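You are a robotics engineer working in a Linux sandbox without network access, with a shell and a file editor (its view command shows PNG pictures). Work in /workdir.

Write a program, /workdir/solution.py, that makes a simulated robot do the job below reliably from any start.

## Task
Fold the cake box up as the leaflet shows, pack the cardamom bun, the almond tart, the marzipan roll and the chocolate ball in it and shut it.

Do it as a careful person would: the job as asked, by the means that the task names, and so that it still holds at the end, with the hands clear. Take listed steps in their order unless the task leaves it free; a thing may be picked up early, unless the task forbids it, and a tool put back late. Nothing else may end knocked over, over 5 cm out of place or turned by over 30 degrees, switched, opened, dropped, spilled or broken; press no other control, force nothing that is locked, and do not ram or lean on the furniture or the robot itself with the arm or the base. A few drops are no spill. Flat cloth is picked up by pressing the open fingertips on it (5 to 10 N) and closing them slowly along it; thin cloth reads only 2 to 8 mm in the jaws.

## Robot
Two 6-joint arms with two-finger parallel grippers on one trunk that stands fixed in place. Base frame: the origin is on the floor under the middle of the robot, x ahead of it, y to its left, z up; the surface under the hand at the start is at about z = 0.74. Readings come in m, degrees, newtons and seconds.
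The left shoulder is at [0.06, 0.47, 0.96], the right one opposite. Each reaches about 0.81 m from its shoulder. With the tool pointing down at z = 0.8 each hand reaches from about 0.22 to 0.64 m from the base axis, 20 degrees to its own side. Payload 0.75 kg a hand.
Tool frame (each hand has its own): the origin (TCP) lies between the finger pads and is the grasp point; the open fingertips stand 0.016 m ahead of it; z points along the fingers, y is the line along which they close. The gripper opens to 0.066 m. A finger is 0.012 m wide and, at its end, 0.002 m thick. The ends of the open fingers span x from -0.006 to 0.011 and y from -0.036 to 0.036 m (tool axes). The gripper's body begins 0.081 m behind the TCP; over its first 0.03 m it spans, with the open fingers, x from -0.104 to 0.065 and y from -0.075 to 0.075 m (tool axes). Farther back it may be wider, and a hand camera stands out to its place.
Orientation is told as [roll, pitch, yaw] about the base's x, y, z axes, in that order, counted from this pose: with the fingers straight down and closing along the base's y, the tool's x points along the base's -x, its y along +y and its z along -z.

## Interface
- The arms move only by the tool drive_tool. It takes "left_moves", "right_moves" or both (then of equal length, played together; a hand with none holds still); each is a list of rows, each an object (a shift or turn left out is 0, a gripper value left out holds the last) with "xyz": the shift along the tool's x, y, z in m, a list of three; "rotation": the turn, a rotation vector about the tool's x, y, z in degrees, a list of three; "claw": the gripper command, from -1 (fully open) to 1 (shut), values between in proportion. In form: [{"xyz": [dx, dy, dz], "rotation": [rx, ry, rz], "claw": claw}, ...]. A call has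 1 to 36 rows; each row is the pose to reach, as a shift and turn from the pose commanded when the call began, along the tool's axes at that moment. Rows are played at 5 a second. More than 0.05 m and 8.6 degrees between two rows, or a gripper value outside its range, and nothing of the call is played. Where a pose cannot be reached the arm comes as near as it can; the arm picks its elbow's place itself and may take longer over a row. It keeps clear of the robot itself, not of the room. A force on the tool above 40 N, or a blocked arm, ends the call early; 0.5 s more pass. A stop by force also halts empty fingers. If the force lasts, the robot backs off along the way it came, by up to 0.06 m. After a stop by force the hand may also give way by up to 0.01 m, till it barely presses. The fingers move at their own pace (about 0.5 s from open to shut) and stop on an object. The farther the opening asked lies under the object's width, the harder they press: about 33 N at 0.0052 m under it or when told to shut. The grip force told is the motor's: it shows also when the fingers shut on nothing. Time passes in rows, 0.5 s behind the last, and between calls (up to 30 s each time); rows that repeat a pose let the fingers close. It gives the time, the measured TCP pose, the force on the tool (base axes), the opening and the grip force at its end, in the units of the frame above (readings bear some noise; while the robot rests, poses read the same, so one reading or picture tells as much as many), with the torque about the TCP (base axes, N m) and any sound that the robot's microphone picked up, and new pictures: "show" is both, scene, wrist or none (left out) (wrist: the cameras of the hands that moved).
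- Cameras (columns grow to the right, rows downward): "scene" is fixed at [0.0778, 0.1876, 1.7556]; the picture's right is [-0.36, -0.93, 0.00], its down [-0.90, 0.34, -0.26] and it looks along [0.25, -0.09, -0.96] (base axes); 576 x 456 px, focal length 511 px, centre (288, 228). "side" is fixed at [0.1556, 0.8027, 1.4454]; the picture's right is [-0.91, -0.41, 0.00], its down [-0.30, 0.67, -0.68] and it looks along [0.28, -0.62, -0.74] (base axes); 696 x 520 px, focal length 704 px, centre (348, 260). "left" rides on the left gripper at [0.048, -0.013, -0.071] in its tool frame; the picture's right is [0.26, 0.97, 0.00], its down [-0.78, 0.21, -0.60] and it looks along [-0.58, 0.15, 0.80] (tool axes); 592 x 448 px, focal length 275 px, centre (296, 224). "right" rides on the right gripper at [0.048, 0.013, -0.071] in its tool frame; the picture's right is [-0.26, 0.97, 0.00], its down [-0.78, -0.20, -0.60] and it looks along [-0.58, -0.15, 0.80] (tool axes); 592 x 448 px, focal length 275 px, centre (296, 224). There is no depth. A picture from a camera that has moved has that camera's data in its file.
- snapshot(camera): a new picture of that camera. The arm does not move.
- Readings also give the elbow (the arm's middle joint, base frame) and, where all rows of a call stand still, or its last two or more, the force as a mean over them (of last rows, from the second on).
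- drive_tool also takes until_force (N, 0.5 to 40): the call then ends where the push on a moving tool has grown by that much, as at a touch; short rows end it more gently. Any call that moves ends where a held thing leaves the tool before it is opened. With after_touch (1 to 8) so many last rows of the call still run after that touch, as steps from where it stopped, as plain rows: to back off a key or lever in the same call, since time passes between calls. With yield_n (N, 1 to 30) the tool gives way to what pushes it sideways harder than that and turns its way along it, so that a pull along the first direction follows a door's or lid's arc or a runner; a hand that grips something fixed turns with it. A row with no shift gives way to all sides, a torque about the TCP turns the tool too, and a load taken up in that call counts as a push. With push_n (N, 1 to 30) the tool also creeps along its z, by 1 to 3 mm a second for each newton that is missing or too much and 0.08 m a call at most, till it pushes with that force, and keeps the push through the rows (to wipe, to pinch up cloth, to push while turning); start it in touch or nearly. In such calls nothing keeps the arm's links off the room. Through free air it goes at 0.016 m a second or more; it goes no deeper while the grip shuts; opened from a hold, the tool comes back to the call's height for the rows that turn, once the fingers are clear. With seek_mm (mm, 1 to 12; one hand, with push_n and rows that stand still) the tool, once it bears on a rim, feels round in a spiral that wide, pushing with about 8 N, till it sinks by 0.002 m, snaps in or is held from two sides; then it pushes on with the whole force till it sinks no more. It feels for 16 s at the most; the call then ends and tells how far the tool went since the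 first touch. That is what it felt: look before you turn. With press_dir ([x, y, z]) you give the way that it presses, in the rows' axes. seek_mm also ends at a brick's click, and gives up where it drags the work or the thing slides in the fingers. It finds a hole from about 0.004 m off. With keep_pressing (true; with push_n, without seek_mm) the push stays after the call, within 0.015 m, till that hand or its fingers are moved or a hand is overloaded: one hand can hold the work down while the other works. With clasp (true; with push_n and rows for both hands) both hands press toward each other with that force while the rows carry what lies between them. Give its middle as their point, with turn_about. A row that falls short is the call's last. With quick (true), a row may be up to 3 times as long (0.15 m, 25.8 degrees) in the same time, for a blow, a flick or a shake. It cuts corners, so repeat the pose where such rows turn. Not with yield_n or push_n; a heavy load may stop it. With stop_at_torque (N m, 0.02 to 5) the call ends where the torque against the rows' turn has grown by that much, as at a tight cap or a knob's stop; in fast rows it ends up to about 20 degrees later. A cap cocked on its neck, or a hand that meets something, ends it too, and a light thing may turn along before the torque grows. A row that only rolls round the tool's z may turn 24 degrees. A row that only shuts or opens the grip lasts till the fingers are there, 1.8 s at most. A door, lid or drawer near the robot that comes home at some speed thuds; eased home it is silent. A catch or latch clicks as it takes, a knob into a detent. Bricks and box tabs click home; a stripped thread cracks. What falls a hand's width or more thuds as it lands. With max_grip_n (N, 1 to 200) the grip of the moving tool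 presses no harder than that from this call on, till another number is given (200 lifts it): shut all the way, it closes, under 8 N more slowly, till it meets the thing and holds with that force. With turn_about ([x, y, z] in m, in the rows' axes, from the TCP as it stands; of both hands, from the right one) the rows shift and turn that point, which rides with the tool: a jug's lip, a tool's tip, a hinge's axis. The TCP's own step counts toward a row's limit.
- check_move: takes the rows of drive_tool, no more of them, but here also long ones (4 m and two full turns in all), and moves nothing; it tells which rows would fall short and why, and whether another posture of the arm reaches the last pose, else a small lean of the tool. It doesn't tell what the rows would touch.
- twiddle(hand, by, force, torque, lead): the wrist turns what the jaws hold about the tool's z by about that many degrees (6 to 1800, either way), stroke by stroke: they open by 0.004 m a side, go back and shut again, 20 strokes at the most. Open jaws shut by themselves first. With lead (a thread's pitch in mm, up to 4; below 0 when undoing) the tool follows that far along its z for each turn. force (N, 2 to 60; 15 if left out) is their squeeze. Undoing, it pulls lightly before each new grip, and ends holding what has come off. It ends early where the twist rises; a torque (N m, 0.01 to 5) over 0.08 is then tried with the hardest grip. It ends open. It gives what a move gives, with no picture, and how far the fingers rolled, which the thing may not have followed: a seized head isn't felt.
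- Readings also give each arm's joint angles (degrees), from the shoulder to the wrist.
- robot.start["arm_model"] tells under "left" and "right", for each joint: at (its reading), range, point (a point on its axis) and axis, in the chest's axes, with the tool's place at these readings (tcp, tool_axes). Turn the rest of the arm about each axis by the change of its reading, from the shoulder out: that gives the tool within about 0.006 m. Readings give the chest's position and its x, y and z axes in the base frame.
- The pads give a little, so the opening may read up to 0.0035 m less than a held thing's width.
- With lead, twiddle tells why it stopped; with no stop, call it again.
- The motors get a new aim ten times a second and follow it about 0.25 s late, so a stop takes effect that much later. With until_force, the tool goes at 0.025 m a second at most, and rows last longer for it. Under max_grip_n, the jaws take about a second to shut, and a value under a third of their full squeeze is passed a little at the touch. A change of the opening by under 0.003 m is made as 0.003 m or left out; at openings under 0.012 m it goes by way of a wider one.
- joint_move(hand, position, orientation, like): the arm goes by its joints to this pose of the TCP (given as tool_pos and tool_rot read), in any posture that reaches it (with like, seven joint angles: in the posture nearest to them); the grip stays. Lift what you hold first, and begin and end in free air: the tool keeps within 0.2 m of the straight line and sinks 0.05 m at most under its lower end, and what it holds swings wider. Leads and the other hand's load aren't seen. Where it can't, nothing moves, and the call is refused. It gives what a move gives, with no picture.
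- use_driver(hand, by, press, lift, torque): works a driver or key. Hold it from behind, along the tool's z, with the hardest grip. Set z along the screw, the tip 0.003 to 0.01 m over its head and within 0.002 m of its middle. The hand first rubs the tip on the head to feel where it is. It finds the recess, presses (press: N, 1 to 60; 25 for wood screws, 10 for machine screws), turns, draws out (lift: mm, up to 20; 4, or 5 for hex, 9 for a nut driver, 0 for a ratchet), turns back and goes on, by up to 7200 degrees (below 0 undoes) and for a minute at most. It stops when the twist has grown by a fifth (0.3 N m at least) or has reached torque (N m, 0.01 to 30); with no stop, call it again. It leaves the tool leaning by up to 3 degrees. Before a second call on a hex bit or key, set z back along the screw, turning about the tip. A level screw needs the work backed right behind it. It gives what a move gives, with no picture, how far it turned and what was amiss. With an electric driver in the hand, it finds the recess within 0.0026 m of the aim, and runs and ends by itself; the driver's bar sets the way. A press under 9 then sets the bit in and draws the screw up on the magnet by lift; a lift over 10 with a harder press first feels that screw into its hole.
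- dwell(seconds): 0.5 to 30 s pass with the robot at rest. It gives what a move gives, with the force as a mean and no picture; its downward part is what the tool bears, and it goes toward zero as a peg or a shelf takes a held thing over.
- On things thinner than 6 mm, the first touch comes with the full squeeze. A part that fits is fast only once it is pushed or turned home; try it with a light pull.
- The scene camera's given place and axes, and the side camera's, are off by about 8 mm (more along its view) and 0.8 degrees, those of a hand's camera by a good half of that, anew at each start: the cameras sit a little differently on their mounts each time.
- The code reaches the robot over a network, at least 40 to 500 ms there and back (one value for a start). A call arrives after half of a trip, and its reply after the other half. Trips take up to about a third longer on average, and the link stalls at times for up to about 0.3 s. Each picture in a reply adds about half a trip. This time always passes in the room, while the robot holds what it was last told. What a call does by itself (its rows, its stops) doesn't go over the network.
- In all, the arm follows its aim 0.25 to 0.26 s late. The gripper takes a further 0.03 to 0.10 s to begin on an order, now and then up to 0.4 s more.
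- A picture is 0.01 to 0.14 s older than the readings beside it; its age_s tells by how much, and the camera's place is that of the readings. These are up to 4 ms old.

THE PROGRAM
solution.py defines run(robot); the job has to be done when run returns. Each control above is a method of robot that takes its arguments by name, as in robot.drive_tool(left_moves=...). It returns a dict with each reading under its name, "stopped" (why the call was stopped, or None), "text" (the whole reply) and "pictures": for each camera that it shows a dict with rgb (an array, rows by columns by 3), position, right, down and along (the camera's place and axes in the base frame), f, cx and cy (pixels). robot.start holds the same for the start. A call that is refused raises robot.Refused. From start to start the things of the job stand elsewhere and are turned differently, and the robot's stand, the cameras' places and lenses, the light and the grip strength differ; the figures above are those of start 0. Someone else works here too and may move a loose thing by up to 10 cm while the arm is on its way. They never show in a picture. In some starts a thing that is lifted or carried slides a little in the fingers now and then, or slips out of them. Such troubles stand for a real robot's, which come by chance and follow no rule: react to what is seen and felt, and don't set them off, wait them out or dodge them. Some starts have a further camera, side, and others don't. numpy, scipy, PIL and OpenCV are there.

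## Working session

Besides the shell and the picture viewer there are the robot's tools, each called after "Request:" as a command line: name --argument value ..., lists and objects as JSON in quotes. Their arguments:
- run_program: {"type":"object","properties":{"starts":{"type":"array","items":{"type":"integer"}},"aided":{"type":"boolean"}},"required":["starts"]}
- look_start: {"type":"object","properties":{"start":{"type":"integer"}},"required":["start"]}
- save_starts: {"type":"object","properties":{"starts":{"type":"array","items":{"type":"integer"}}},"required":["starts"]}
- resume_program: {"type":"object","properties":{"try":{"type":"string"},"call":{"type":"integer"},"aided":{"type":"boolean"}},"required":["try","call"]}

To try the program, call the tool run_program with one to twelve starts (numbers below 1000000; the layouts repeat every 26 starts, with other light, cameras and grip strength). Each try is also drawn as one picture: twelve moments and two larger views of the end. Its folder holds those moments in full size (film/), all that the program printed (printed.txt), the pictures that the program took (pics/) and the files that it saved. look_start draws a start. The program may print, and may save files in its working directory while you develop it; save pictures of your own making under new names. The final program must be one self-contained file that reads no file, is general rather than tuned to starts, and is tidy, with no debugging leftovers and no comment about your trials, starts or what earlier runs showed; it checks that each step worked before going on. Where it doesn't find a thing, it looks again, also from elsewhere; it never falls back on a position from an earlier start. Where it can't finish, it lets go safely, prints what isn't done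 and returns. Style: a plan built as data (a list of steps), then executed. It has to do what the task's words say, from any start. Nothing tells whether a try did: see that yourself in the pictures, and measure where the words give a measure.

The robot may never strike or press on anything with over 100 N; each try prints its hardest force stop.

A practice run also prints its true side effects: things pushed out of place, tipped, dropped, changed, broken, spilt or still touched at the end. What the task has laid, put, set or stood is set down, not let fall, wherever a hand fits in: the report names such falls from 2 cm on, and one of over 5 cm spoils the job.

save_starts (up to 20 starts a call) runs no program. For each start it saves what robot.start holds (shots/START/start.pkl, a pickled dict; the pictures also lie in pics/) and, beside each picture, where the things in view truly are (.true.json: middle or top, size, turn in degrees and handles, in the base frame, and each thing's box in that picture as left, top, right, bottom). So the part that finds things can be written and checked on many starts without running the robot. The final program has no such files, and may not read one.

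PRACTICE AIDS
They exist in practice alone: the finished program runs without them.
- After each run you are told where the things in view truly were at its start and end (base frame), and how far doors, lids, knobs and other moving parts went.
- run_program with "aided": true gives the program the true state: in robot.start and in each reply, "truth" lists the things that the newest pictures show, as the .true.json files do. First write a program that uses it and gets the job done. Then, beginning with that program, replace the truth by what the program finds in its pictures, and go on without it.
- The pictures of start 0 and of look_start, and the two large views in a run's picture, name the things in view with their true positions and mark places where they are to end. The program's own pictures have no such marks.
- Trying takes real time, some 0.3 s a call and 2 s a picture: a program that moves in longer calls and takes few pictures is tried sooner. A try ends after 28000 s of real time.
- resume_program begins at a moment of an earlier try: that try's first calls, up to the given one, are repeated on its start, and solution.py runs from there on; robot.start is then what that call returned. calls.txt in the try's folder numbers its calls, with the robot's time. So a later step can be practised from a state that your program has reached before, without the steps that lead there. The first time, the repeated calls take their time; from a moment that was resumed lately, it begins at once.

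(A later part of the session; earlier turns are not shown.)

```bash
cd /workdir; cat fin/f_fold.py
```

```text
# ------------------------------------------------------------------------------ breaking the creases

def seat(job, hinge, force, setback, lean=0, width=JAWS):
    """Press the left hand's inner fingertip on the card behind a crease. Rows are (lean, width, claw)."""
    def pose(row):
        lean, width, claw = row
        return hinge.aim((-setback, 3 + 2 * sin(lean)), lean, claw, finger=-width / 2)

    job.land('left', lambda: pose((lean, width, width)))
    job.loose = [{hinge.name: (max(-3, job.angle(hinge.name) - 15), min(108, job.angle(hinge.name) + 48))}]
    bearing = Bearing(job.rig, 'left', force, pose)
    bearing.build((lean, width, None))
    return bearing


def unseat(job, hinge, bearing):
    """Open, stand the hand up, lift it and see what angle the crease has kept."""
    for _ in range(4):
        lean = max(1, np.degrees(np.arcsin(bearing.arm.aim.axes[2, 1] * hinge.outer)))
        widths = ramp(bearing.arm.width, JAWS, max(2, int(lean / 7) + 1))
        bearing.asked *= 0.55
        rows = [(lean, widths[0], widths[0]), *zip(ramp(lean, 0, len(widths)), widths, widths)]
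        if job.move('left', bearing.aims(rows), speed=40, swing=8.01, grip=200):
            break
    job.lift('left')
    job.look(hinge.view, [job.rig.picture('left')])


def pinch_up(job, hinge, squeeze):
    """First lift of a flat panel: one tip on the table behind its edge, one on the card; squeeze and lean.

    The inner wall is lifted only a little: if its lower crease is much the weaker, it won't roll over the ridge.
    """
    arm, span, lean = job.arms['left'], hinge.length + 4, -1.3
    top = 41 - job.angle(hinge.name) if hinge.name == 'inner wall' else 34
    pull = 5 if PANELS[INDEX[hinge.name]].parent == 'lid' else 0
    width = min(JAWS, span + 5)
    bearing = seat(job, hinge, 24, 4, lean, width)
    unloaded = arm.torque @ arm.tips()[1][:, 0]
    for _ in range(12):
        axes = arm.tips()[1]
        drop = -axes[2, 1] * hinge.outer * width
        if drop > 2.9 or drop > 1.9 and abs(arm.torque @ axes[:, 0] - unloaded) > 0.35:
            break
        lean -= np.clip(0.6 * (2.2 - drop), 0.25, 0.7)
        bearing.go([(lean, width, None)], hold=1, gain=0.3)
    bearing.pull = job.vector(*-pull * polar(hinge.outward))
    bearing.go([(lean, w, span - 10) for w in np.linspace(width, span, 3)], hold=6, grip=squeeze)
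    for goal in ramp(lean, top, 6):
        if arm.width < span - 8 or arm.width < span - 6 and arm.squeeze < 2:
            break
        bearing.go([(a, arm.width, None) for a in ramp(lean, goal, 6 if lean < 10 else 3)], chunk=9)
        lean = goal
    bearing.pull = np.zeros(3)
    unseat(job, hinge, bearing)


def lever_up(job, hinge, most=None):
    """Bend a panel that is off the table further: catch its edge on the outer finger and lean, to most at most."""
    arm, length, rest, top = job.arms['left'], hinge.length, job.angle(hinge.name), 45
    setback = min(22, 61 - length * cos(rest), 0.6 * rest)
    bearing = seat(job, hinge, 20, setback)
    least = 0 if most is None else setback * cos(top) + length * cos(most - top) - 3
    bearing.go([(0, w, least) for w in ramp(JAWS, setback + length * cos(rest), 3)], hold=6, grip=6)
    edge = np.sqrt(length ** 2 - min(length, abs(arm.width - setback + 1)) ** 2)

    def width(lean):
        return setback * cos(lean) + np.sqrt(max(4, length ** 2 - (edge + setback * sin(lean)) ** 2))

    for start, end in zip(np.linspace(0, top, 7), ramp(0, top, 6)):
        excess = arm.width - width(start)
        bearing.go([(lean, max(3, width(lean) + excess), None) for lean in ramp(start, end, 3)])
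    bearing.go([(top, arm.width, None)], hold=5)
    unseat(job, hinge, bearing)


def fold_over(job, hinge, angle):
    """Fold a standing panel far over toward the inner finger, so that it springs back to upright."""
    setback, top = min(42, 60 - hinge.length * cos(job.angle(hinge.name))), 42
    bearing = seat(job, hinge, 18, setback)
    if 'side' in hinge.name:
        job.loose += [{hinge.name.replace('side', f'{end} ear'): (-45, 10)} for end in ('front', 'back')]
    width = (setback - 1) * sin(angle) / sin(angle - top)
    bearing.go([(lean, JAWS, None) for lean in ramp(0, top, 10)], chunk=2)
    bearing.go([(top, w, w) for w in ramp(JAWS, width, 12)], hold=3, grip=20)
    job.rig.dwell(6)
    bearing.asked *= 0.8
    bearing.go([(top, w, w) for w in ramp(width, JAWS, 6)], chunk=30, grip=200)
    unseat(job, hinge, bearing)


def bend(job, name, goal, spot, most=None):
    """Work a crease until it stays at goal by itself."""
    hinge, folds = Hinge(job, name), 0
    for stroke in range(16):
        if job.angle(name) >= goal or folds == 3:
            return
        place(job, spot)
        if job.angle(name) < 7:
            pinch_up(job, hinge, (9, 8, 11)[stroke % 3])
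        elif job.angle(name) < 58:
            lever_up(job, hinge, most)
        else:
            fold_over(job, hinge, max(140, goal + 67) + 3 * folds)
            folds += 1


def swing_ear(job, side, end):
    """One fingertip stands on the floor while the other swings an ear far round toward it."""
    sx, sy, name = (1 if side == 'right' else -1), (1 if end == 'back' else -1), f'{side} {end} ear'
    start, bulge = max(0, job.angle(name)), max(0, 50 * cos(job.angle(f'{side} side')))

    def along(angle):
        return np.array([-sx * sin(angle), sy * cos(angle)])

    pin, angles = 44 * along(160), np.linspace(start, 155, 15)
    reaches = [np.interp(a, (start, 160), (28, 44)) * along(a) + (3 + max(0, bulge * cos(a)) / 2) * along(a - 90) - pin
               for a in angles]
    reaches.insert(0, JAWS * along(start - 80))
    spins = np.unwrap([heading(reach) for reach in reaches], period=360)
    rows = list(zip(spins, np.minimum(np.linalg.norm(reaches, axis=1), JAWS), [start, *angles]))

    def pose(row, flip):
        spin, width, angle = row
        slant, jaws = np.array([sx * np.interp(angle, (35, 90), (-7, 3)), 0]), polar(spin)
        slant += (7 - slant @ jaws) * jaws
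        aim = job.aim((*pin + (sx * 91.4, sy * 73.3), 3), heading(slant), np.hypot(*slant), spin + 180 * flip, width)
        return aim._replace(offset=(flip - 0.5) * width)

    def wrist_turn(flip):
        with suppress(Unreachable):
            return np.abs(np.unwrap([job.arms['left'].joints(pose(row, flip))[5] for row in rows])).max()
        return np.inf

    flip = min((0, 1), key=wrist_turn)
    job.land('left', lambda: pose(rows[0], flip), 0.082)
    job.loose = [{f'{side} side': (66, 99), name: (-20, 100)}]
    bearing = Bearing(job.rig, 'left', 22, lambda row: pose(row, flip))
    bearing.build(rows[0])
    bearing.go(rows[1:], hold=15, speed=25)
    spin, width, _ = rows[1 + np.argmin(np.abs(angles - 83))]
    bearing.asked *= 0.7
    bearing.go(list(zip(ramp(spins[-1], spin, 6), ramp(rows[-1][1], min(JAWS, width + 12), 6), [99] * 6)), 9, speed=20)
    job.lift('left', 0.085)
    job.look(Hinge(job, f'{side} side', (0, sy * 73.3 + 30)).view, [job.rig.picture('left')])


def turn_in_ear(job, side, end, goal, spot):
    for _ in range(3):
        if job.angle(f'{side} {end} ear') < goal:
            place(job, spot)
            swing_ear(job, side, end)


# ------------------------------------------------------------------------------- the front wall

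SIDES = ('left', 'right')
LOCKED = {'front wall': 90, 'inner wall': 180, 'left side': 90, 'right side': 90, 'left front ear': 90,
          'right front ear': 90}
ROLL = {'front wall': (44, 100), 'inner wall': (12, 186)}


def hold_floor(job):
    job.hold_down('left', (-5, 45, 3), -90, 27, 90, 20)


def wedge_front(job, spot):
    """The right hand gets under the raised inner wall and lifts the front wall, while the left holds the floor."""
    place(job, spot)
    hold_floor(job)
    job.loose = [{'front wall': (-2, 70), 'inner wall': (0, 60)}, *({f'{side} side': (60, 99)} for side in SIDES)]
    hinge, edge = Hinge(job, 'front wall', slant=True), 60 + 54 * cos(job.angle('inner wall'))

    def tip(place, force=(0, 0)):
        return hinge.aim(place, -42, JAWS, force, JAWS / 2)

    def behind(angle, push=1):
        return tip(48 * polar(angle) + 2 * polar(angle - 90) + (0, 1.5), push * min(4, angle / 10) * polar(angle + 90))

    job.travel('right', tip((edge + 8, 70)))
    job.move('right', [tip((edge + 8, 14))], speed=20, hold=1, free=True)
    for aims in ([tip((edge + 6, 4)), tip((edge - 12, 4))], [tip((88, 22), (-1, 2))], [tip((66, 4), (-2, 0))],
                 [tip((57, 8), (-2, 2)), tip((49, 18), (-2, 3)), behind(30)], [behind(45), behind(60)],
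                 [behind(72), behind(81)]):
        job.move('right', aims, speed=10, hold=2)
    job.rig.dwell(1.5)
    job.move('right', [behind(66, 0), behind(48, 0), tip((50, 34)), tip((95, 85))], speed=20, hold=1)
    job.lift('left', 0.09)
    job.survey()


def straddle(job, place, lean, width, force=(0, 0), claw=None, finger=-1):
    """The right hand astride the front wall, with its inner (-1) or outer (1) fingertip at a place."""
    near = job.local(np.r_[0.305, job.at(0, -70, 0)[1:]])[0]
    hinge = Hinge(job, 'front wall', (np.clip(near, -55, 0), 0), 270, slant=True)
    return hinge.aim(place, -lean, width if claw is None else claw, force, finger * width / 2)


def clinch(job):
    """Squeeze the doubled wall and slide the fingers down it, which drags its tabs into their slots."""
    arm, level = job.arms['right'], 17

    def height():
        return job.local(arm.tips()[0])[2]

    def clicked():
        return job.rig.clicks >= 2

    for squeeze, force in ((12, 23), (15, 27), (9, 23)):
        while height() < 10 and level < 28:
            level += 3
            job.ease('right', [straddle(job, (-12, level), 0, 15)], speed=6, hold=4, grip=200)
        job.move('right', [straddle(job, (-8, level), 0, 9, claw=0)], speed=8, hold=4, grip=200)
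        if arm.width > 20 or clicked():
            break
        job.move('right', [arm.aim], hold=4, grip=squeeze)
        lower = straddle(job, (-8, height() - 1), 0, 9, claw=0)
        with suppress(Unreachable):
            Bearing(job.rig, 'right', force, lambda _: lower).build(None, clicked)
        job.ease('right', [raised(arm.aim, 0)] * 2, hold=1)
        if clicked():
            job.expect(LOCKED)
            job.loose = []
            break
    aim, gape = raised(arm.aim, 0), 40 if clicked() else JAWS
    job.ease('right', [aim._replace(claw=w) for w in (14, 22, 22, 22, 40, gape, gape)] + [raised(aim, 0.1)], hold=1,
             grip=200)


def roll_front(job, spot):
    """Push the front wall upright and the inner wall over it and down."""
    if job.angle('left side') < 86:
        place(job, Spot((360, 180, 0), (345, 90, -10), (400, 245, 10)))
        carry(job, job.box[:3].copy(), 'left')
    carry(job, clear_pose(job, spot))
    place(job, spot)
    hold_floor(job)
    tip, job.loose, job.rig.clicks = partial(straddle, job), [ROLL], 0

    def pushing(wall, bend, lean, width=None, force=4, gap=0):
        """The inner fingertip is on the inner wall; with no width given, the outer one is behind the front wall.

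        It pushes near the ridge at first, or else the weaker of the two creases there takes the whole bend.
        """
        reach, slope = np.interp(bend, (95, 120, 155), (near, near + 12, 46)), wall + bend
        top = 53.2 * polar(wall)
        spot = top + 6.7 * polar(wall + min(90, 0.65 * (bend - 20))) + reach * polar(slope)
        gap += 3.5 + (52 - reach) * np.tan(np.radians(np.clip(113 - lean - slope, 0, 40)))
        spot += gap * polar(slope - 90)
        if width is None:
            jaws, out = polar(-lean), polar(wall - 90)
            width = max((top + 2 * out - spot) @ jaws, (2 - spot @ out) / (jaws @ out))
        return tip(spot + (0, 1.5), lean, width, force * polar(min(slope + 90, wall + 185)))

    def behind(wall, lean=33, width=JAWS, force=2, gap=2):
        """The outer fingertip is on the front wall."""
        return tip(47 * polar(wall) + gap * polar(wall - 90), lean, width, force * polar(wall + 90), finger=1)

    wall, bend = job.angle('front wall'), job.angle('inner wall')
    near = 21 if bend < 70 else 13
    if bend < 70:
        start = pushing(wall, bend, 30, 0, 0, 20)
        above = raised(start, 0.06)
        stages = [([pushing(wall + 5, bend + 3, 30, 0, 1), pushing(max(70, wall), bend + 12, 30, 0, 3),
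                    pushing(85, max(55, bend + 20), 30, 0)], None),
                  ([pushing(87, max(70, bend + 22), 27, 30), pushing(88, 90, 22)], None)]
    else:
        start = behind(wall, force=0, gap=8)
        above = start._replace(place=start.place - 0.06 * start.axes[:, 2])
        stages = [([behind(wall + 10), behind(74), behind(84)], None),
                  ([behind(86, 30, 56), behind(87, 27, 48), behind(87, 24, 41), pushing(88, 95, 20)], None)]
    stages += [([pushing(89, 105, 17), pushing(89, 120, 12)], 14),
               ([pushing(89, 135, 7, force=5), pushing(89, 150, 3, force=6)], None),
               ([tip((-25, 17), 0, 29)], None), ([tip((-20, 17), 0, 22, claw=0)], 15),
               ([tip((-15, 17), 0, 17, claw=0)], 22)]
    job.travel('right', above)
    job.move('right', [start], speed=20, hold=1, free=True)
    job.expect({'front wall': 52, 'inner wall': 107})
    for aims, grip in stages:
        job.move('right', aims, speed=8, hold=4, grip=grip)
    clinch(job)
    job.lift('left', 0.09)
    look_at_roll(job)


def look_at_roll(job):
    """The front wall stays upright only while the inner wall is down behind it."""
    job.survey()
    if rolled(job):
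        job.expect({'inner wall': 180})


def rolled(job):
    return job.angle('front wall') > 80


def locked(job):
    return rolled(job) and job.rig.clicks >= 2


def press_ridge(job):
    """Press on the inner edge of the rolled wall's top, to push tabs that are in their slots home."""
    arm = job.arms['right']
    lean = next((lean for lean in (3, 6, 9) if arm.reaches(job.aim((-15, -66, 110), 90, lean, 180))), 12)

    def pose(_=None):
        return job.aim((-15, -69.5, 58), 90, lean, 180, 0)
    job.land('right', pose, 0.05)
    Bearing(job.rig, 'right', 26, pose).build(None, lambda: locked(job))
    job.lift('right', 0.05)


def lock_front(job, spot):
    if not rolled(job):
        roll_front(job, spot)
    else:
        place(job, spot)
        job.park('left')
        job.loose = [ROLL]
        job.land('right', lambda: straddle(job, (-20, 13), 0, 34), 0.07)
        clinch(job)
    if rolled(job) and not locked(job):
        job.park('left')
        job.loose = [ROLL]
        press_ridge(job)
    if job.loose:
        look_at_roll(job)
```

```bash
cd /workdir; cat fin/c_arm.py
```

```text
# ------------------------------------------------------------------------------ moving the arms

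# Where the fingertips are to be. place is that of the point lying offset mm along the tool's y
# from the middle between them; claw is the opening to ask for (mm); force is to act on the world.
Aim = namedtuple('Aim', 'place axes claw force offset', defaults=(None, np.zeros(3), 0))
Drive = namedtuple('Drive', 'aim q lag command')


def raised(aim, height):
    return aim._replace(place=aim.place + height * UP, force=np.zeros(3))


def between(start, end, share):
    """A pose on the straight way between two."""
    return (start[0] + (end[0] - start[0]) * share, start[1] @ turn(turn_of(start[1].T @ end[1]) * share))


def steps_between(start, end, shift, swing):
    far, wide = np.linalg.norm(end[0] - start[0]), np.linalg.norm(turn_of(start[1].T @ end[1]))
    return max(1, int(np.ceil(max(far / shift, wide / swing) - 1e-6)))


class Arm:
    """One arm. Its joints are soft and stick, so each command leads the aim by what they will lack."""

    def __init__(self, hand, reply):
        self.hand, self.calibration, self.sliding, self.q = hand, np.zeros(18), np.zeros(6), None
        self.read(reply)
        self.restart()

    def read(self, reply):
        def reading(name):
            return np.array(reply[f'{self.hand}_{name}'], float)

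        rough = np.radians(reading('joint angles')[[0, 1, 3, 4, 5, 6]]) * JOINT_SIGN[self.hand]
        axes = Rotation.from_euler('xyz', reading('tool_rot'), degrees=True).as_matrix() @ DOWNWARD
        q = inverse(self.hand, reading('tool_pos'), axes, rough)
        if q is None or np.abs(q - rough).max() > 0.004:
            q = rough
        if self.q is not None:
            self.sliding = np.clip(self.sliding + (q - self.q) / np.radians(0.12), -1, 1)
        self.q, self.force, self.torque = q, reading('ft_force'), reading('ft_torque')
        self.width, self.squeeze = 1000 * float(reading('width')), float(reading('finger_force'))

    def restart(self):
        """Aim at where the arm is, as the robot itself does after a stop."""
        self.bias = np.zeros(6)
        self.drive = Drive(Aim(*self.tips()), self.q, np.zeros(6), forward(self.hand, self.q))

    def calibrate(self, calibration):
        self.calibration = calibration
        self.drive = self.drive._replace(aim=Aim(*self.tips(self.drive.q)))

    @property
    def aim(self):
        return self.drive.aim._replace(claw=None)

    def tips(self, q=None):
        """The true place of the middle between the fingertips, and the tool's axes."""
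        q = self.q if q is None else q
        place, axes = forward(self.hand, q + joint_errors(self.calibration, q))
        return place + axes @ TIP, axes

    def finger(self, sign):
        place, axes = self.tips()
        return place + axes[:, 1] * sign * self.width / 2000

    def borne(self):
        """The force with which the hand bears down, less the joints' friction."""
        lever = jacobian(self.q)[:3, 1]
        return (lever @ self.force + 2 * self.sliding[1] + 0.9 * self.sliding[2]) / lever[2]

    def joints(self, aim, near=None):
        place = aim.place - aim.axes @ (TIP + [0, aim.offset / 1000, 0])
        q = inverse(self.hand, place, aim.axes, near)
        if q is not None:
            q = q - joint_errors(self.calibration, q)
        if q is None or (q < JOINT_LOW).any() or (q > JOINT_HIGH).any():
            raise Unreachable(f'the {self.hand} hand does not reach {np.round(aim.place, 2)}')
        return q

    def reaches(self, *aims):
        """Whether the arm gets to these aims with its wrist well bent."""
        try:
            return all(self.joints(aim)[4] > 0.25 for aim in aims)
        except Unreachable:
            return False

    def plan(self, aims, speed, swing):
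        """One Drive for each row on the way through these aims."""
        drives = [self.drive]
        for aim in aims:
            last = drives[-1].aim
            start = (last.place + last.axes[:, 1] * (aim.offset - last.offset) / 1000, last.axes)
            for share in ramp(0, 1, steps_between(start, aim, speed / 1000, swing)):
                force = last.force + (np.array(aim.force, float) - last.force) * share
                drives.append(self.follow(drives[-1], Aim(*between(start, aim, share), aim.claw, force, aim.offset)))
        return drives[1:]

    def follow(self, last, aim):
        q = self.joints(aim, last.q)
        lag = np.clip(last.lag + 4 * (q - last.q), -DEAD_BAND, DEAD_BAND)
        lever = aim.axes @ (TIP + [0, aim.offset / 1000, 0])
        give = jacobian(q).T @ np.r_[aim.force, np.cross(lever, aim.force)] / STIFFNESS
        loaded = np.array([1, np.clip(1 + aim.force[2] / 28, 0.55, 1), 1, 1, 1, 1])
        command = np.clip(q + lag * loaded - self.bias + give, JOINT_LOW, JOINT_HIGH)
        return Drive(aim, q, lag, forward(self.hand, command))


class Rig:
    """Both arms and the cameras."""

    def __init__(self, robot):
        self.robot, self.reply, self.clicks, self.scene_pose = robot, robot.start, 0, None
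        self.arms = {hand: Arm(hand, robot.start) for hand in SHOULDER}
        self.gains = {camera: white_balance(data['rgb']) for camera, data in robot.start['pictures'].items()}

    def listen(self, reply):
        self.clicks += sum(line.count('click') for line in reply['text'].split('\n') if line.startswith('heard'))
        return reply

    def take(self, reply):
        self.reply = self.listen(reply)
        for arm in self.arms.values():
            arm.read(reply)

    def dwell(self, seconds):
        self.take(self.robot.dwell(seconds=seconds))

    def picture(self, camera):
        data = self.robot.snapshot(camera=camera)['pictures'][camera]
        picture = Picture(camera, data, self.gains[camera], self.arms[camera].q if camera in self.arms else None)
        if camera in self.arms:
            picture.place, picture.axes = camera_pose(camera, self.arms[camera].calibration, picture.q)
        elif self.scene_pose:
            picture.place, picture.axes = self.scene_pose
        return picture

    def move(self, ways, speed=25, swing=5, hold=0, free=False, grip=None):
        """Take hands through lists of aims, at so many mm and degrees a row; False if a force stopped them.

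        hold repeats the last row, grip limits the squeeze from now on, and in free air the arms
        learn from where they come to rest. A stop slackens both arms, so a holding hand bears on again.
        """
        plans = {hand: self.arms[hand].plan(aims, speed, swing) for hand, aims in ways.items()}
        count = max(len(plan) for plan in plans.values()) + hold
        rows = [{hand: plan[min(i, len(plan) - 1)] for hand, plan in plans.items()} for i in range(count)]
        before = {hand: self.arms[hand].drive.q for hand in ways}
        for _ in range(count + 3):
            rows = rows[self.play(rows, {} if grip is None else {'max_grip_n': grip}):]
            stopped = self.reply['stopped']
            for hand, arm in self.arms.items():
                if stopped and hand not in ways and arm.aim.force.any():
                    self.play([{hand: arm.follow(arm.drive, arm.aim)}] * 3, {})
            if stopped and 'held' not in stopped:
                for hand in ways:
                    self.arms[hand].restart()
                return False
            if not rows:
                break
        for hand in ways if free else ():
            arm = self.arms[hand]
            arm.bias += 0.4 * (np.abs(arm.drive.q - before[hand]) > DEAD_BAND) * (arm.q - arm.drive.q)
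        return True

    def prepare(self, rows):
        """As many of the rows as fit into one call, checked by the robot, and the row that each move is from."""
        start = {hand: self.arms[hand].drive.command for hand in rows[0]}
        last, moves, source = start, {f'{hand}_moves': [] for hand in start}, []
        for i, row in enumerate(rows):
            parts = max(steps_between(last[hand], drive.command, 0.049, 8.4) for hand, drive in row.items())
            if i and (len(source) + parts > 36 or any(steps_between(start[hand], drive.command, 9, 150) > 1
                                                      for hand, drive in row.items())):
                break
            for hand, drive in row.items():
                origin, axes = start[hand]
                claw = {} if drive.aim.claw is None else {'claw': float(np.clip(1 - 2 * drive.aim.claw / JAWS, -1, 1))}
                for share in ramp(0, 1, parts):
                    place, turned = between(last[hand], drive.command, share)
                    moves[f'{hand}_moves'].append({'xyz': (axes.T @ (place - origin)).tolist(),
                                                   'rotation': turn_of(axes.T @ turned).tolist(), **claw})
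            last, source = {hand: drive.command for hand, drive in row.items()}, source + [i] * parts
        if 'short' in self.listen(self.robot.check_move(**moves))['text']:
            raise Unreachable(f'the {" or ".join(start)} hand would fall short')
        return moves, source

    def rehearse(self, hand, aims):
        """Raise Unreachable if a hand could not go through these aims; nothing moves."""
        self.prepare([{hand: drive} for drive in self.arms[hand].plan(aims, 45, 8)])

    def play(self, rows, options):
        """Play as many of the rows as fit into one call, and tell how many are done."""
        moves, source = self.prepare(rows)
        self.take(self.robot.drive_tool(**moves, **options))
        stopped, short = self.reply['stopped'], re.search(r'out of reach.*?row (\d+)', self.reply['text'])
        end = re.search(r'row (\d+)', stopped) if stopped else short
        done = source[min(int(end[1]), len(source)) - 1] if end else source[-1]
        for hand, arm in self.arms.items():
            arm.drive = rows[done].get(hand, arm.drive)
            if stopped:
                arm.drive = arm.drive._replace(command=forward(hand, arm.q))
            elif short and hand in rows[done]:
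                lag = arm.drive.lag
                arm.drive = Drive(Aim(*arm.tips()), arm.q, lag, forward(hand, arm.q + lag - arm.bias))
        if short and not stopped:
            raise Unreachable(f'the {" or ".join(rows[0])} hand fell short')
        return done if stopped else done + 1

    def arc(self, hand, start, end):
        """Aims on the way from one aim to another on which the joints turn evenly."""
        arm = self.arms[hand]
        first, last = arm.joints(start, arm.drive.q), arm.joints(end)
        count = int(np.abs(last - first).max() / 0.08) + 1
        return [Aim(*arm.tips(first + (last - first) * share), end.claw) for share in ramp(0, 1, count)]


class Bearing:
    """One hand bears on the work with a steady force while it goes through rows; pose makes a row an Aim."""

    def __init__(self, rig, hand, force, pose):
        self.rig, self.arm, self.force, self.pose = rig, rig.arms[hand], force, pose
        self.asked, self.pull = 0.7 * force, np.zeros(3)

    def aims(self, rows):
        return [self.pose(row)._replace(force=self.pull - self.asked * UP) for row in rows]

    def trim(self, moved, gain=0.45):
        """Ask for more or less force after a move; tells how much was lacking."""
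        if not moved:
            self.asked *= 0.75
            return self.force
        lack = min(self.force - self.arm.borne(), 1.5 * (32 - np.linalg.norm(self.arm.force)))
        self.asked = np.clip(self.asked + np.clip(lack * gain, -6, 6), 3, 50)
        return lack

    def go(self, rows, chunk=3, hold=0, gain=0.45, speed=40, grip=None):
        """Play rows a few at a time and trim the force in between."""
        for i in range(0, len(rows), chunk):
            way, last = {self.arm.hand: self.aims(rows[i:i + chunk])}, i + chunk >= len(rows)
            lack = self.trim(self.rig.move(way, speed, 8.01, hold * last, grip=grip), gain)
        return lack

    def build(self, row, done=bool):
        for gain in (0.9, 0.8, 0.6, 0.5, 0.5):
            if -3 < self.go([row], hold=1, gain=gain) < 3 or done():
                break
```

View /workdir/runs/085_start213/film.png

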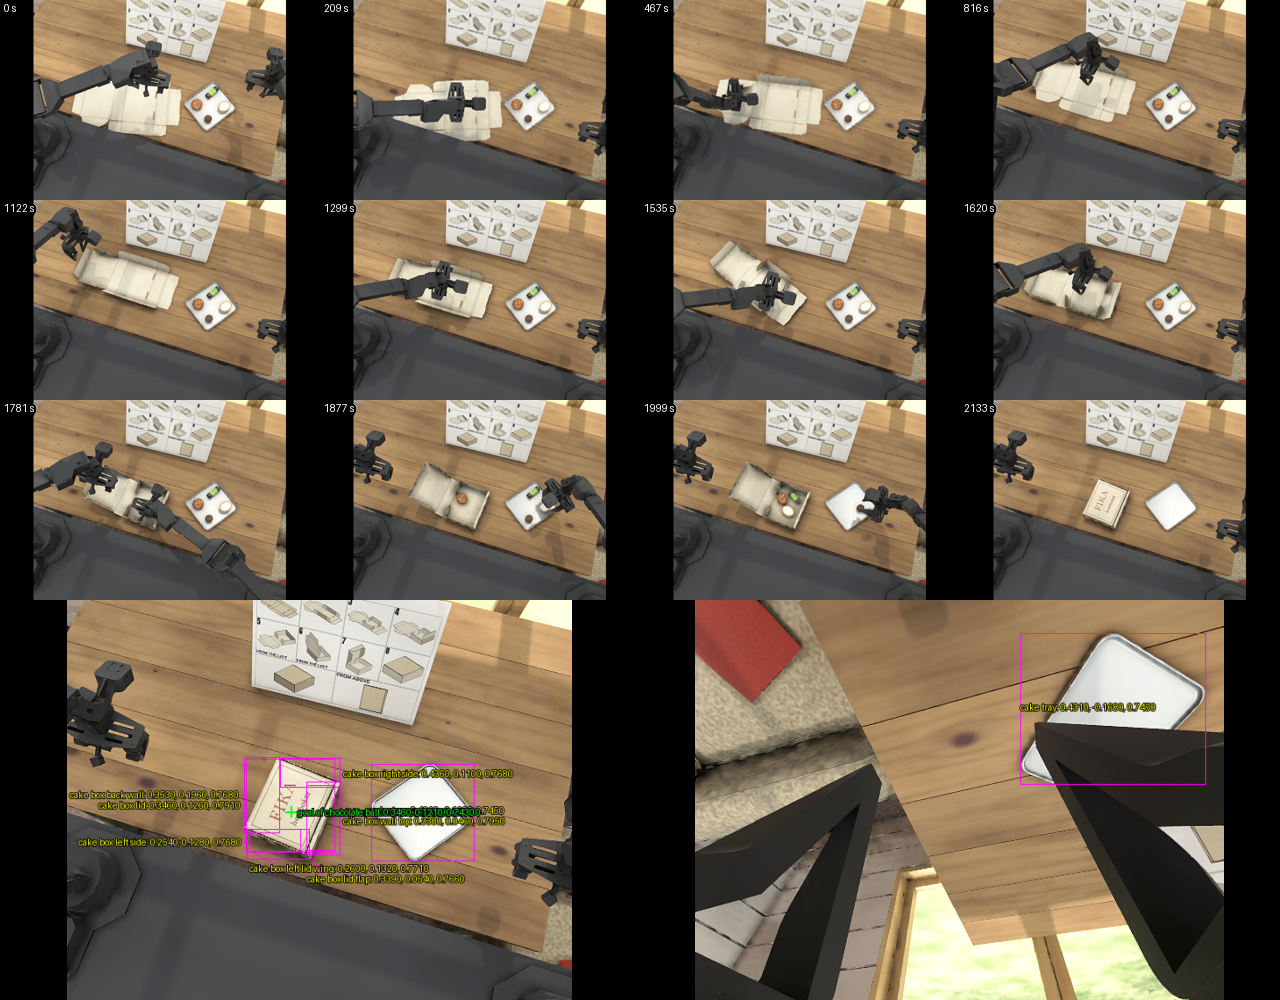

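```bash
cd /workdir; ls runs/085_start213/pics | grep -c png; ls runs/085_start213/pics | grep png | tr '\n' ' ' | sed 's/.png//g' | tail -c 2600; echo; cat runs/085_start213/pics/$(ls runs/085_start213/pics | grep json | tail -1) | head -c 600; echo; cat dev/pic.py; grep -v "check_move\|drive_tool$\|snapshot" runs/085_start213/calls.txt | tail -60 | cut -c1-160
```

```text
260
000_left 000_right 000_scene 000_side 006_scene 007_scene 010_left 014_left 018_left 021_left 025_left 028_left 034_right 038_right 041_right 045_right 049_right 055_right 059_scene 062_left 099_left 1019_left 1022_left 1023_scene 1026_left 1037_left 1038_scene 103_left 1041_left 104_scene 1070_left 1073_left 1074_scene 1077_left 107_left 1106_left 1109_left 1110_scene 1113_left 1146_left 1149_left 1150_scene 1153_left 1194_left 1197_left 1198_scene 1201_left 1236_left 1239_left 1240_scene 1243_left 1274_left 1277_left 1278_scene 1281_left 1310_left 1313_left 1314_scene 1317_left 1328_left 1329_scene 1332_left 1366_left 1369_left 1370_scene 1373_left 1414_left 1417_left 1418_scene 1421_left 142_left 1454_left 1457_left 1458_scene 145_left 1461_left 146_scene 1494_left 1497_left 1498_scene 149_left 1501_left 1512_left 1513_scene 1516_left 1554_left 1557_left 1558_scene 1563_left 1588_left 1591_left 1592_scene 1595_left 1606_left 1607_scene 1610_left 1635_left 1638_left 1639_scene 1642_left 1678_left 1681_left 1682_scene 1685_left 1706_left 1709_left 1710_scene 1713_left 1724_left 1725_scene 1730_left 1751_left 1754_left 1755_scene 1758_scene 1761_left 1762_scene 1765_left 1776_left 1777_scene 1780_left 1814_left 1815_scene 1818_left 1829_left 1830_scene 1833_left 1844_left 1845_scene 1848_left 1897_left 1898_scene 1903_right 192_left 1932_left 1933_scene 1938_right 1959_left 195_left 1960_scene 196_scene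 1973_left 1974_scene 1981_scene 1984_right 1988_right 1989_scene 199_left 2010_right 2015_right 2021_right 2022_scene 2043_right 2048_right 2052_right 2053_scene 2074_right 2079_right 2085_right 2092_left 2093_scene 2098_right 2104_right 2105_scene 2126_right 2129_right 2130_scene 2173_right 2174_scene 2189_left 2190_scene 234_left 238_left 239_scene 242_left 254_right 279_left 280_scene 283_left 316_left 319_left 320_scene 323_left 351_left 354_left 355_scene 358_left 369_left 370_scene 373_left 399_left 402_left 403_scene 406_left 434_left 437_left 438_scene 441_left 471_left 474_left 475_scene 478_left 506_left 509_left 510_scene 513_left 554_left 557_left 558_scene 561_left 593_left 596_left 597_scene 600_left 632_left 635_left 636_scene 639_left 666_left 669_left 670_scene 673_left 704_left 708_left 709_scene 712_left 723_left 724_scene 727_left 754_left 757_left 758_scene 761_left 792_left 795_left 796_scene 799_left 828_left 831_left 832_scene 835_left 846_left 847_scene 850_left 873_left 876_left 877_scene 880_left 909_left 912_left 913_scene 916_left 941_left 944_left 945_scene 948_left 973_left 976_left 977_scene 980_left 
{"position": [0.2744, 0.2503, 0.8981], "right": [0.979, 0.1918, 0.069], "down": [0.1122, -0.7896, 0.6033], "along": [0.1702, -0.5828, -0.7945], "f": 274.7, "cx": 296.0, "cy": 224.0, "age_s": 0.026}
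"python3 dev/pic.py run call...: montage of those snapshots"
import sys,glob,os; sys.path.insert(0,'/workdir/dev'); from mont import mont
D=f'/workdir/runs/{sys.argv[1]}'; pics=sorted(glob.glob(D+'/pics/*.png'),key=lambda f:int(os.path.basename(f).split('_')[0]))
snaps=[int(l.split()[0]) for l in open(D+'/calls.txt') if l.split()[-1]=='snapshot']
mont([pics[min(range(len(snaps)),key=lambda i:abs(snaps[i]-int(n)))-len(snaps)] for n in sys.argv[2:]],'/workdir/v/a.png',W=int(os.environ.get('W',500)))
510 473.7 s dwell
1319 1164.0 s dwell
1507 1330.3 s dwell
1631 1452.6 s dwell
1765 1592.5 s dwell
2141 2101.0 s dwell
2144 2111.6 s dwell
```

```bash
cd /workdir; cat fin/t_dry.py; sed -n 1,155p fin/a_geom.py
```

```text
"dry run of the final program on a perfect arm with faked sight: python3 fin/t_dry.py x y yaw"
import os,sys,tempfile,numpy as np
src=''.join(open(f'/workdir/fin/{n}.py').read() for n in ('a_geom','b_box','c_arm','d_find','e_job','f_fold','g_pack','hook'))
os.chdir(tempfile.mkdtemp()); G={'__name__':'solution'}; exec(compile(src,'solution.py','exec'),G); g=type('g',(),G)
X=[float(v) for v in sys.argv[1:4]] or [380,140,0]
class Fake:
    def __init__(s):
        s.t=0; s.w={'left':.066,'right':.066}; s.q={}; s.cmd={}; s.seen=set()
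        for h,p in (('left',[.3185,.1558,1.03]),('right',[.389,-.15,.98])):
            s.q[h]=G['inverse'](h,np.array(p),G['DOWNWARD'],np.array([0,0,1.4,0,1.5,0])); s.cmd[h]=G['forward'](h,s.q[h])
        s.start=s.rd(); s.start['pictures']={c:{'rgb':np.zeros((4,4,3),'u1')} for c in ('scene','left','right')}
    def rd(s):
        r={'time_s':round(s.t,1),'text':'','stopped':None}
        for h in s.q:
            q=s.q[h]
            if G['JOB']: q=G['JOB'].arms[h].drive.q if s.use is None or h not in s.use else s.use[h]
            p,R=G['forward'](h,q); q=np.degrees(q*G['JOINT_SIGN'][h])
            r.update({h+'_tool_pos':p,h+'_tool_rot':G['Rotation'].from_matrix(R@G['DOWNWARD'].T).as_euler('xyz',degrees=True),h+'_joint angles':[q[0],q[1],0,*q[2:]],
                      h+'_ft_force':[0,0,-G['JOB'].arms[h].drive.aim.force[2] if G['JOB'] else 0],h+'_ft_torque':[0,0,0],h+'_width':s.w[h],h+'_finger_force':3*bool(s.w[h]>0 and s.held)})
        return r
    use=None; held=0
    def drive_tool(s,**k):
        rows=sys._getframe(2).f_locals['rows']; src=sys._getframe(2).f_locals['source']; s.use={h:d.q for h,d in rows[src[-1]].items()}
        for row in rows[:src[-1]+1]:
            for h,d in row.items():
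                q=np.degrees(d.q); p=d.aim.place
                m=[n for n,c in (('q2',q[1]>67),('q5',abs(q[4])<10),('q4',abs(q[3])>130),('q6',abs(q[5])>168),('q3',q[2]<22),('plate',p[0]<(.275 if d.aim.force[2]<-5 else .245) and p[2]<.9)) if c]
                key=(h,tuple(m),G['P'].step)
                if m and key not in s.seen: s.seen.add(key); G['log']('--- NEAR',m,h,np.round(p,3),np.round(q))
        for h in ('left','right'):
            assert len(k.get(h+'_moves',[]))<=36
            last=np.zeros(3),np.eye(3)
            for row in k.get(h+'_moves',[]):
                now=np.array(row['xyz']),G['turn'](row['rotation']); assert G['steps_between'](last,now,.05,8.6)==1; last=now
                if 'claw' in row: s.w[h]=max((1-row['claw'])*.033,s.held if h=='right' else .001)
        s.t+=.2*len(k.get('left_moves') or k.get('right_moves'))+.9; r=s.rd(); s.use=None; return r
    def check_move(s,**k): s.t+=.2; return {'text':''}
    def dwell(s,seconds): s.t+=seconds; return s.rd()
F=Fake(); G['Rig'].picture=lambda s,c:type('P',(),dict(camera=c))
def fit_box(p,state,free=(),shift=0,spin=0): return G['Fit'](state.copy(),None,.9,None)
G['gap_shows']=lambda *a:True; G['_fit_box']=fit_box; G['bare_share']=lambda *a:0
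def cal(job):
    job.box[:3]=X; job.park('left','right'); state=job.box.copy()
    for hand,views in G['CALIBRATION_VIEWS'].items():
        job.box[:3]=np.clip(state[:3],(330,100,-10),(400,200 if hand=='left' else 150,10))
        for v in views:
            with G['suppress'](G['Unreachable']): job.travel(hand,job.aim(*v,66))
        job.park(hand)
    job.box=state; job.room=np.full(G['GRID'].shape[:2],100,'f4')
G['PLAN'][0]=G['PLAN'][0]._replace(act=cal); S=G['SLOT']
def after(n,f):
    o=G[n]
    def w(job,*a,**k): o(job,*a,**k); f(job,*a,**k)
    G[n]=w
    for i,s in enumerate(G['PLAN']):
        if s.act is o: G['PLAN'][i]=s._replace(act=w)
def setv(job,**k):
    for n,v in k.items(): job.box[S[n.replace('_',' ')]]=v
after('pinch_up',lambda j,h,*a:setv(j,**{h.name:12}))
after('lever_up',lambda j,h,*a:setv(j,**{h.name:j.angle(h.name)+24}))
after('fold_over',lambda j,h,*a:setv(j,**{h.name:89}))
after('swing_ear',lambda j,s,e:setv(j,**{f'{s} {e} ear':80,f'{s} side':76}))
after('wedge_front',lambda j,*a:setv(j,front_wall=42,inner_wall=16))
after('flatten_ears',lambda j,*a:setv(j,left_back_ear=88,right_back_ear=88))
after('press_ridge',lambda j:setattr(j.rig,'clicks',2)); _b=G['Bearing'].build
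def bb(s,row,done=bool):
    if sys._getframe(1).f_code.co_name=='clinch': G['CL']=G.get('CL',0)+1; s.rig.clicks=2*(G['CL']>3)
    _b(s,row,done)
G['Bearing'].build=bb
after('carry',lambda j,goal,side='right':setv(j,**{side+' side':min(88 if j.angle(side+" side")>73 else 66,j.angle(side+" side")+14)}))
TR=np.array([float(v) for v in sys.argv[4:6]] or [.40,-.22])
def find_cake(p,cake,near,reach):
    F.held=2*G['half_sizes'](cake)[1]/1000
    return G['Sighting'](.8,near if reach<50 else np.r_[TR,.744],float(sys.argv[6]) if len(sys.argv)>6 else 30.)
G['_find_cake']=find_cake
_arc=G['Rig'].arc
def arc(s,hand,a,b):
    arm=s.arms[hand]; f=arm.joints(a,arm.drive.q); new=arm.joints(b)
    try: old=arm.joints(b,f)
    except G['Failed']: old=new*0
    if np.abs(old-new).max()>.1 or abs(new[3])>1.5: G['log']('--- NEAR branch',G['P'].step,hand,np.degrees(f).round(),np.degrees(old).round(),np.degrees(new).round())
    return _arc(s,hand,a,b)
G['Rig'].arc=arc
G['run'](F)
print(''.join(l for l in open('log.txt') if l.startswith(('--- FAILED','--- NEAR','=== CRASH','Trace','  File','    ')) or 'Error' in l or l.startswith('=== STEP') and '-v' in os.environ.get('V','')),end='')
print('dry',round(F.t),'s',G['P'].n,'calls',os.getcwd())
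"""Fold the cake box as the leaflet shows, pack the four cakes in it and shut it.

The job is the list PLAN at the end of this file. Every step acts, looks at the result with the
cameras and tries again if it fell short. World places are in metres; places on the box are in
millimetres in its own frame (origin in the middle of its floor, x to its right side, y to its
lid, z up). Angles are in degrees, except those of the arms' joints.
"""
import copy
import re
from collections import namedtuple
from contextlib import suppress
from functools import partial
from itertools import product

import cv2
import numpy as np
from scipy.optimize import least_squares
from scipy.spatial.transform import Rotation

TABLE = 0.74
UP = np.array([0.0, 0.0, 1.0])
DOWNWARD = np.diag([-1.0, 1.0, -1.0])


class Failed(Exception):
    """A step cannot be finished."""


class Moved(Failed):
    """The box is not where it was last seen."""


class Unreachable(Failed):
    """A pose is out of the arm's reach."""


# ---------------------------------------------------------------------------------- geometry

def unit(v):
    v = np.asarray(v, float)
    return v / (np.linalg.norm(v, axis=-1, keepdims=True) + 1e-12)


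def polar(angle):
    return np.array([np.cos(np.radians(angle)), np.sin(np.radians(angle))])


def cos(angle):
    return np.cos(np.radians(angle))


def sin(angle):
    return np.sin(np.radians(angle))


def heading(v):
    return np.degrees(np.arctan2(v[1], v[0]))


def ramp(start, end, steps):
    return np.linspace(start, end, steps + 1)[1:]


def turn(vector):
    """The matrix of a rotation vector."""
    return cv2.Rodrigues(np.radians(np.array(vector, float)))[0]


def turn_of(matrix):
    """The rotation vector of a matrix."""
    return Rotation.from_matrix(matrix).as_rotvec(degrees=True)


def about(axis, radians):
    i, j = (axis + 1) % 3, (axis + 2) % 3
    matrix = np.eye(3)
    matrix[i, i] = matrix[j, j] = np.cos(radians)
    matrix[j, i] = np.sin(radians)
    matrix[i, j] = -matrix[j, i]
    return matrix


def leaning(toward, angle, spin):
    """Tool axes: the fingers lean by angle toward one heading and close along the heading spin."""
    return turn([angle * sin(toward), -angle * cos(toward), 0]) @ turn([0, 0, spin - 90]) @ DOWNWARD


# -------------------------------------------------------------------------------- kinematics

SHOULDER = {'left': np.array([0.06, 0.47, 0.96]), 'right': np.array([0.06, -0.47, 0.96])}
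JOINT_SIGN = {'left': np.array([-1, 1, 1, -1, 1, -1]), 'right': np.ones(6)}
UPPER_ARM = np.array([0.05955, 0.0, 0.3])
FOREARM, HAND = 0.3, 0.1998
FLANGE = np.array([[0.0, 0, 1], [0, 1, 0], [-1, 0, 0]])
JOINT_LOW = np.radians([-175, -104, 2, -175, -105, -175])
JOINT_HIGH = np.radians([175, 70, 178, 175, 126, 175])
DEAD_BAND = np.radians([0.17, 1.1, 0.45, 0.25, 0.4, 0.3])
STIFFNESS = np.array([43, 215, 215, 10.4, 37, 10.4])
TIP = np.array([0.0032, 0.0, 0.016])
JAWS = 66


def links(q):
    """Axes of the waist, forearm, wrist and hand, and the elbow and wrist from the shoulder."""
    waist = about(2, q[0])
    forearm = waist @ about(1, q[1] + q[2] - np.pi / 2)
    wrist = forearm @ about(0, q[3])
    elbow = waist @ about(1, q[1]) @ UPPER_ARM
    return waist, forearm, wrist, wrist @ about(1, q[4]), elbow, elbow + FOREARM * forearm[:, 0]


def forward(hand, q):
    *_, last, _, wrist_at = links(q)
    axes = last @ about(0, q[5]) @ FLANGE
    return SHOULDER[hand] + wrist_at + HAND * axes[:, 2], axes


def jacobian(q):
    waist, forearm, wrist, last, elbow_at, wrist_at = links(q)
    axes = np.array([UP, waist[:, 1], waist[:, 1], forearm[:, 0], wrist[:, 1], last[:, 0]])
    points = np.array([np.zeros(3), np.zeros(3), elbow_at, wrist_at, wrist_at, wrist_at])
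    return np.vstack([np.cross(axes, wrist_at + HAND * last[:, 0] - points).T, axes.T])


def inverse(hand, place, axes, near=None):
    """The joint angles that put the TCP there, or None: those nearest to near, else with the wrist not flipped."""
    wrist = place - HAND * axes[:, 2] - SHOULDER[hand]
    span, upper = np.linalg.norm(wrist), np.linalg.norm(UPPER_ARM)
    if span > upper + FOREARM - 1e-4:
        return None
    crank = np.arctan2(UPPER_ARM[0], UPPER_ARM[2])
    q1 = np.arctan2(wrist[1], wrist[0])
    q2 = (np.arctan2(np.hypot(*wrist[:2]), wrist[2]) - crank
          - np.arccos((upper ** 2 + span ** 2 - FOREARM ** 2) / (2 * upper * span)))
    q3 = np.pi + crank - np.arccos((upper ** 2 + FOREARM ** 2 - span ** 2) / (2 * upper * FOREARM))
    m = (about(2, q1) @ about(1, q2 + q3 - np.pi / 2)).T @ axes @ FLANGE.T
    both = [np.array([q1, q2, q3, np.arctan2(s * m[1, 0], -s * m[2, 0]),
                      s * np.arccos(np.clip(m[0, 0], -1, 1)), np.arctan2(s * m[0, 1], s * m[0, 2])])
            for s in (1, -1)]
    if near is None:
        return both[int(abs(both[0][3]) > np.radians(125))]
    return min(both, key=lambda q: np.abs(q - near)[3:] @ [1, 9, 1])


def joint_errors(calibration, q):
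    """True minus read joint angles: fixed offsets, and sag under the arm's own weight."""
    waist, forearm, wrist, last, elbow_at, wrist_at = links(q)
    hand = 0.096 * last[:, 0]
    lower = hand + 0.96 * (wrist_at - elbow_at) + 0.135 * forearm[:, 0]
    loads = ((lower + 2.24 * elbow_at, waist[:, 1]), (lower, waist[:, 1]),
             (hand, forearm[:, 0]), (hand, wrist[:, 1]))
    weight = [9.81 * (moment[0] * axis[1] - moment[1] * axis[0]) for moment, axis in loads]
    return calibration[6:12] + calibration[12:18] * np.array([0, *weight, 0])
```

```bash
cd /workdir; cat > dev/crop.py <<'E'
"python3 dev/crop.py run x0 y0 x1 y1 scale [first last]: crops of all scene pictures"
import sys,glob,os,cv2,numpy as np
D=f'/workdir/runs/{sys.argv[1]}/pics'; x0,y0,x1,y1=map(int,sys.argv[2:6]); s=float(sys.argv[6]); a,b=(map(int,sys.argv[7:9]) if len(sys.argv)>7 else (0,99999))
fs=sorted((int(os.path.basename(f).split('_')[0]),f) for f in glob.glob(D+'/*_scene.png')); T=[]
for n,f in fs:
    if a<=n<=b:
        im=cv2.resize(cv2.imread(f)[y0:y1,x0:x1],None,fx=s,fy=s,interpolation=cv2.INTER_CUBIC); cv2.putText(im,str(n),(2,12),0,.45,(0,0,255),1); T.append(im)
c=max(1,1500//T[0].shape[1]); T+=[T[0]*0]*(-len(T)%c)
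cv2.imwrite('/workdir/v/a.png',np.vstack([np.hstack(T[i:i+c]) for i in range(0,len(T),c)]))
E
python3 dev/crop.py 085_start213 290 170 470 310 0.92
```

```text
(no output)
```

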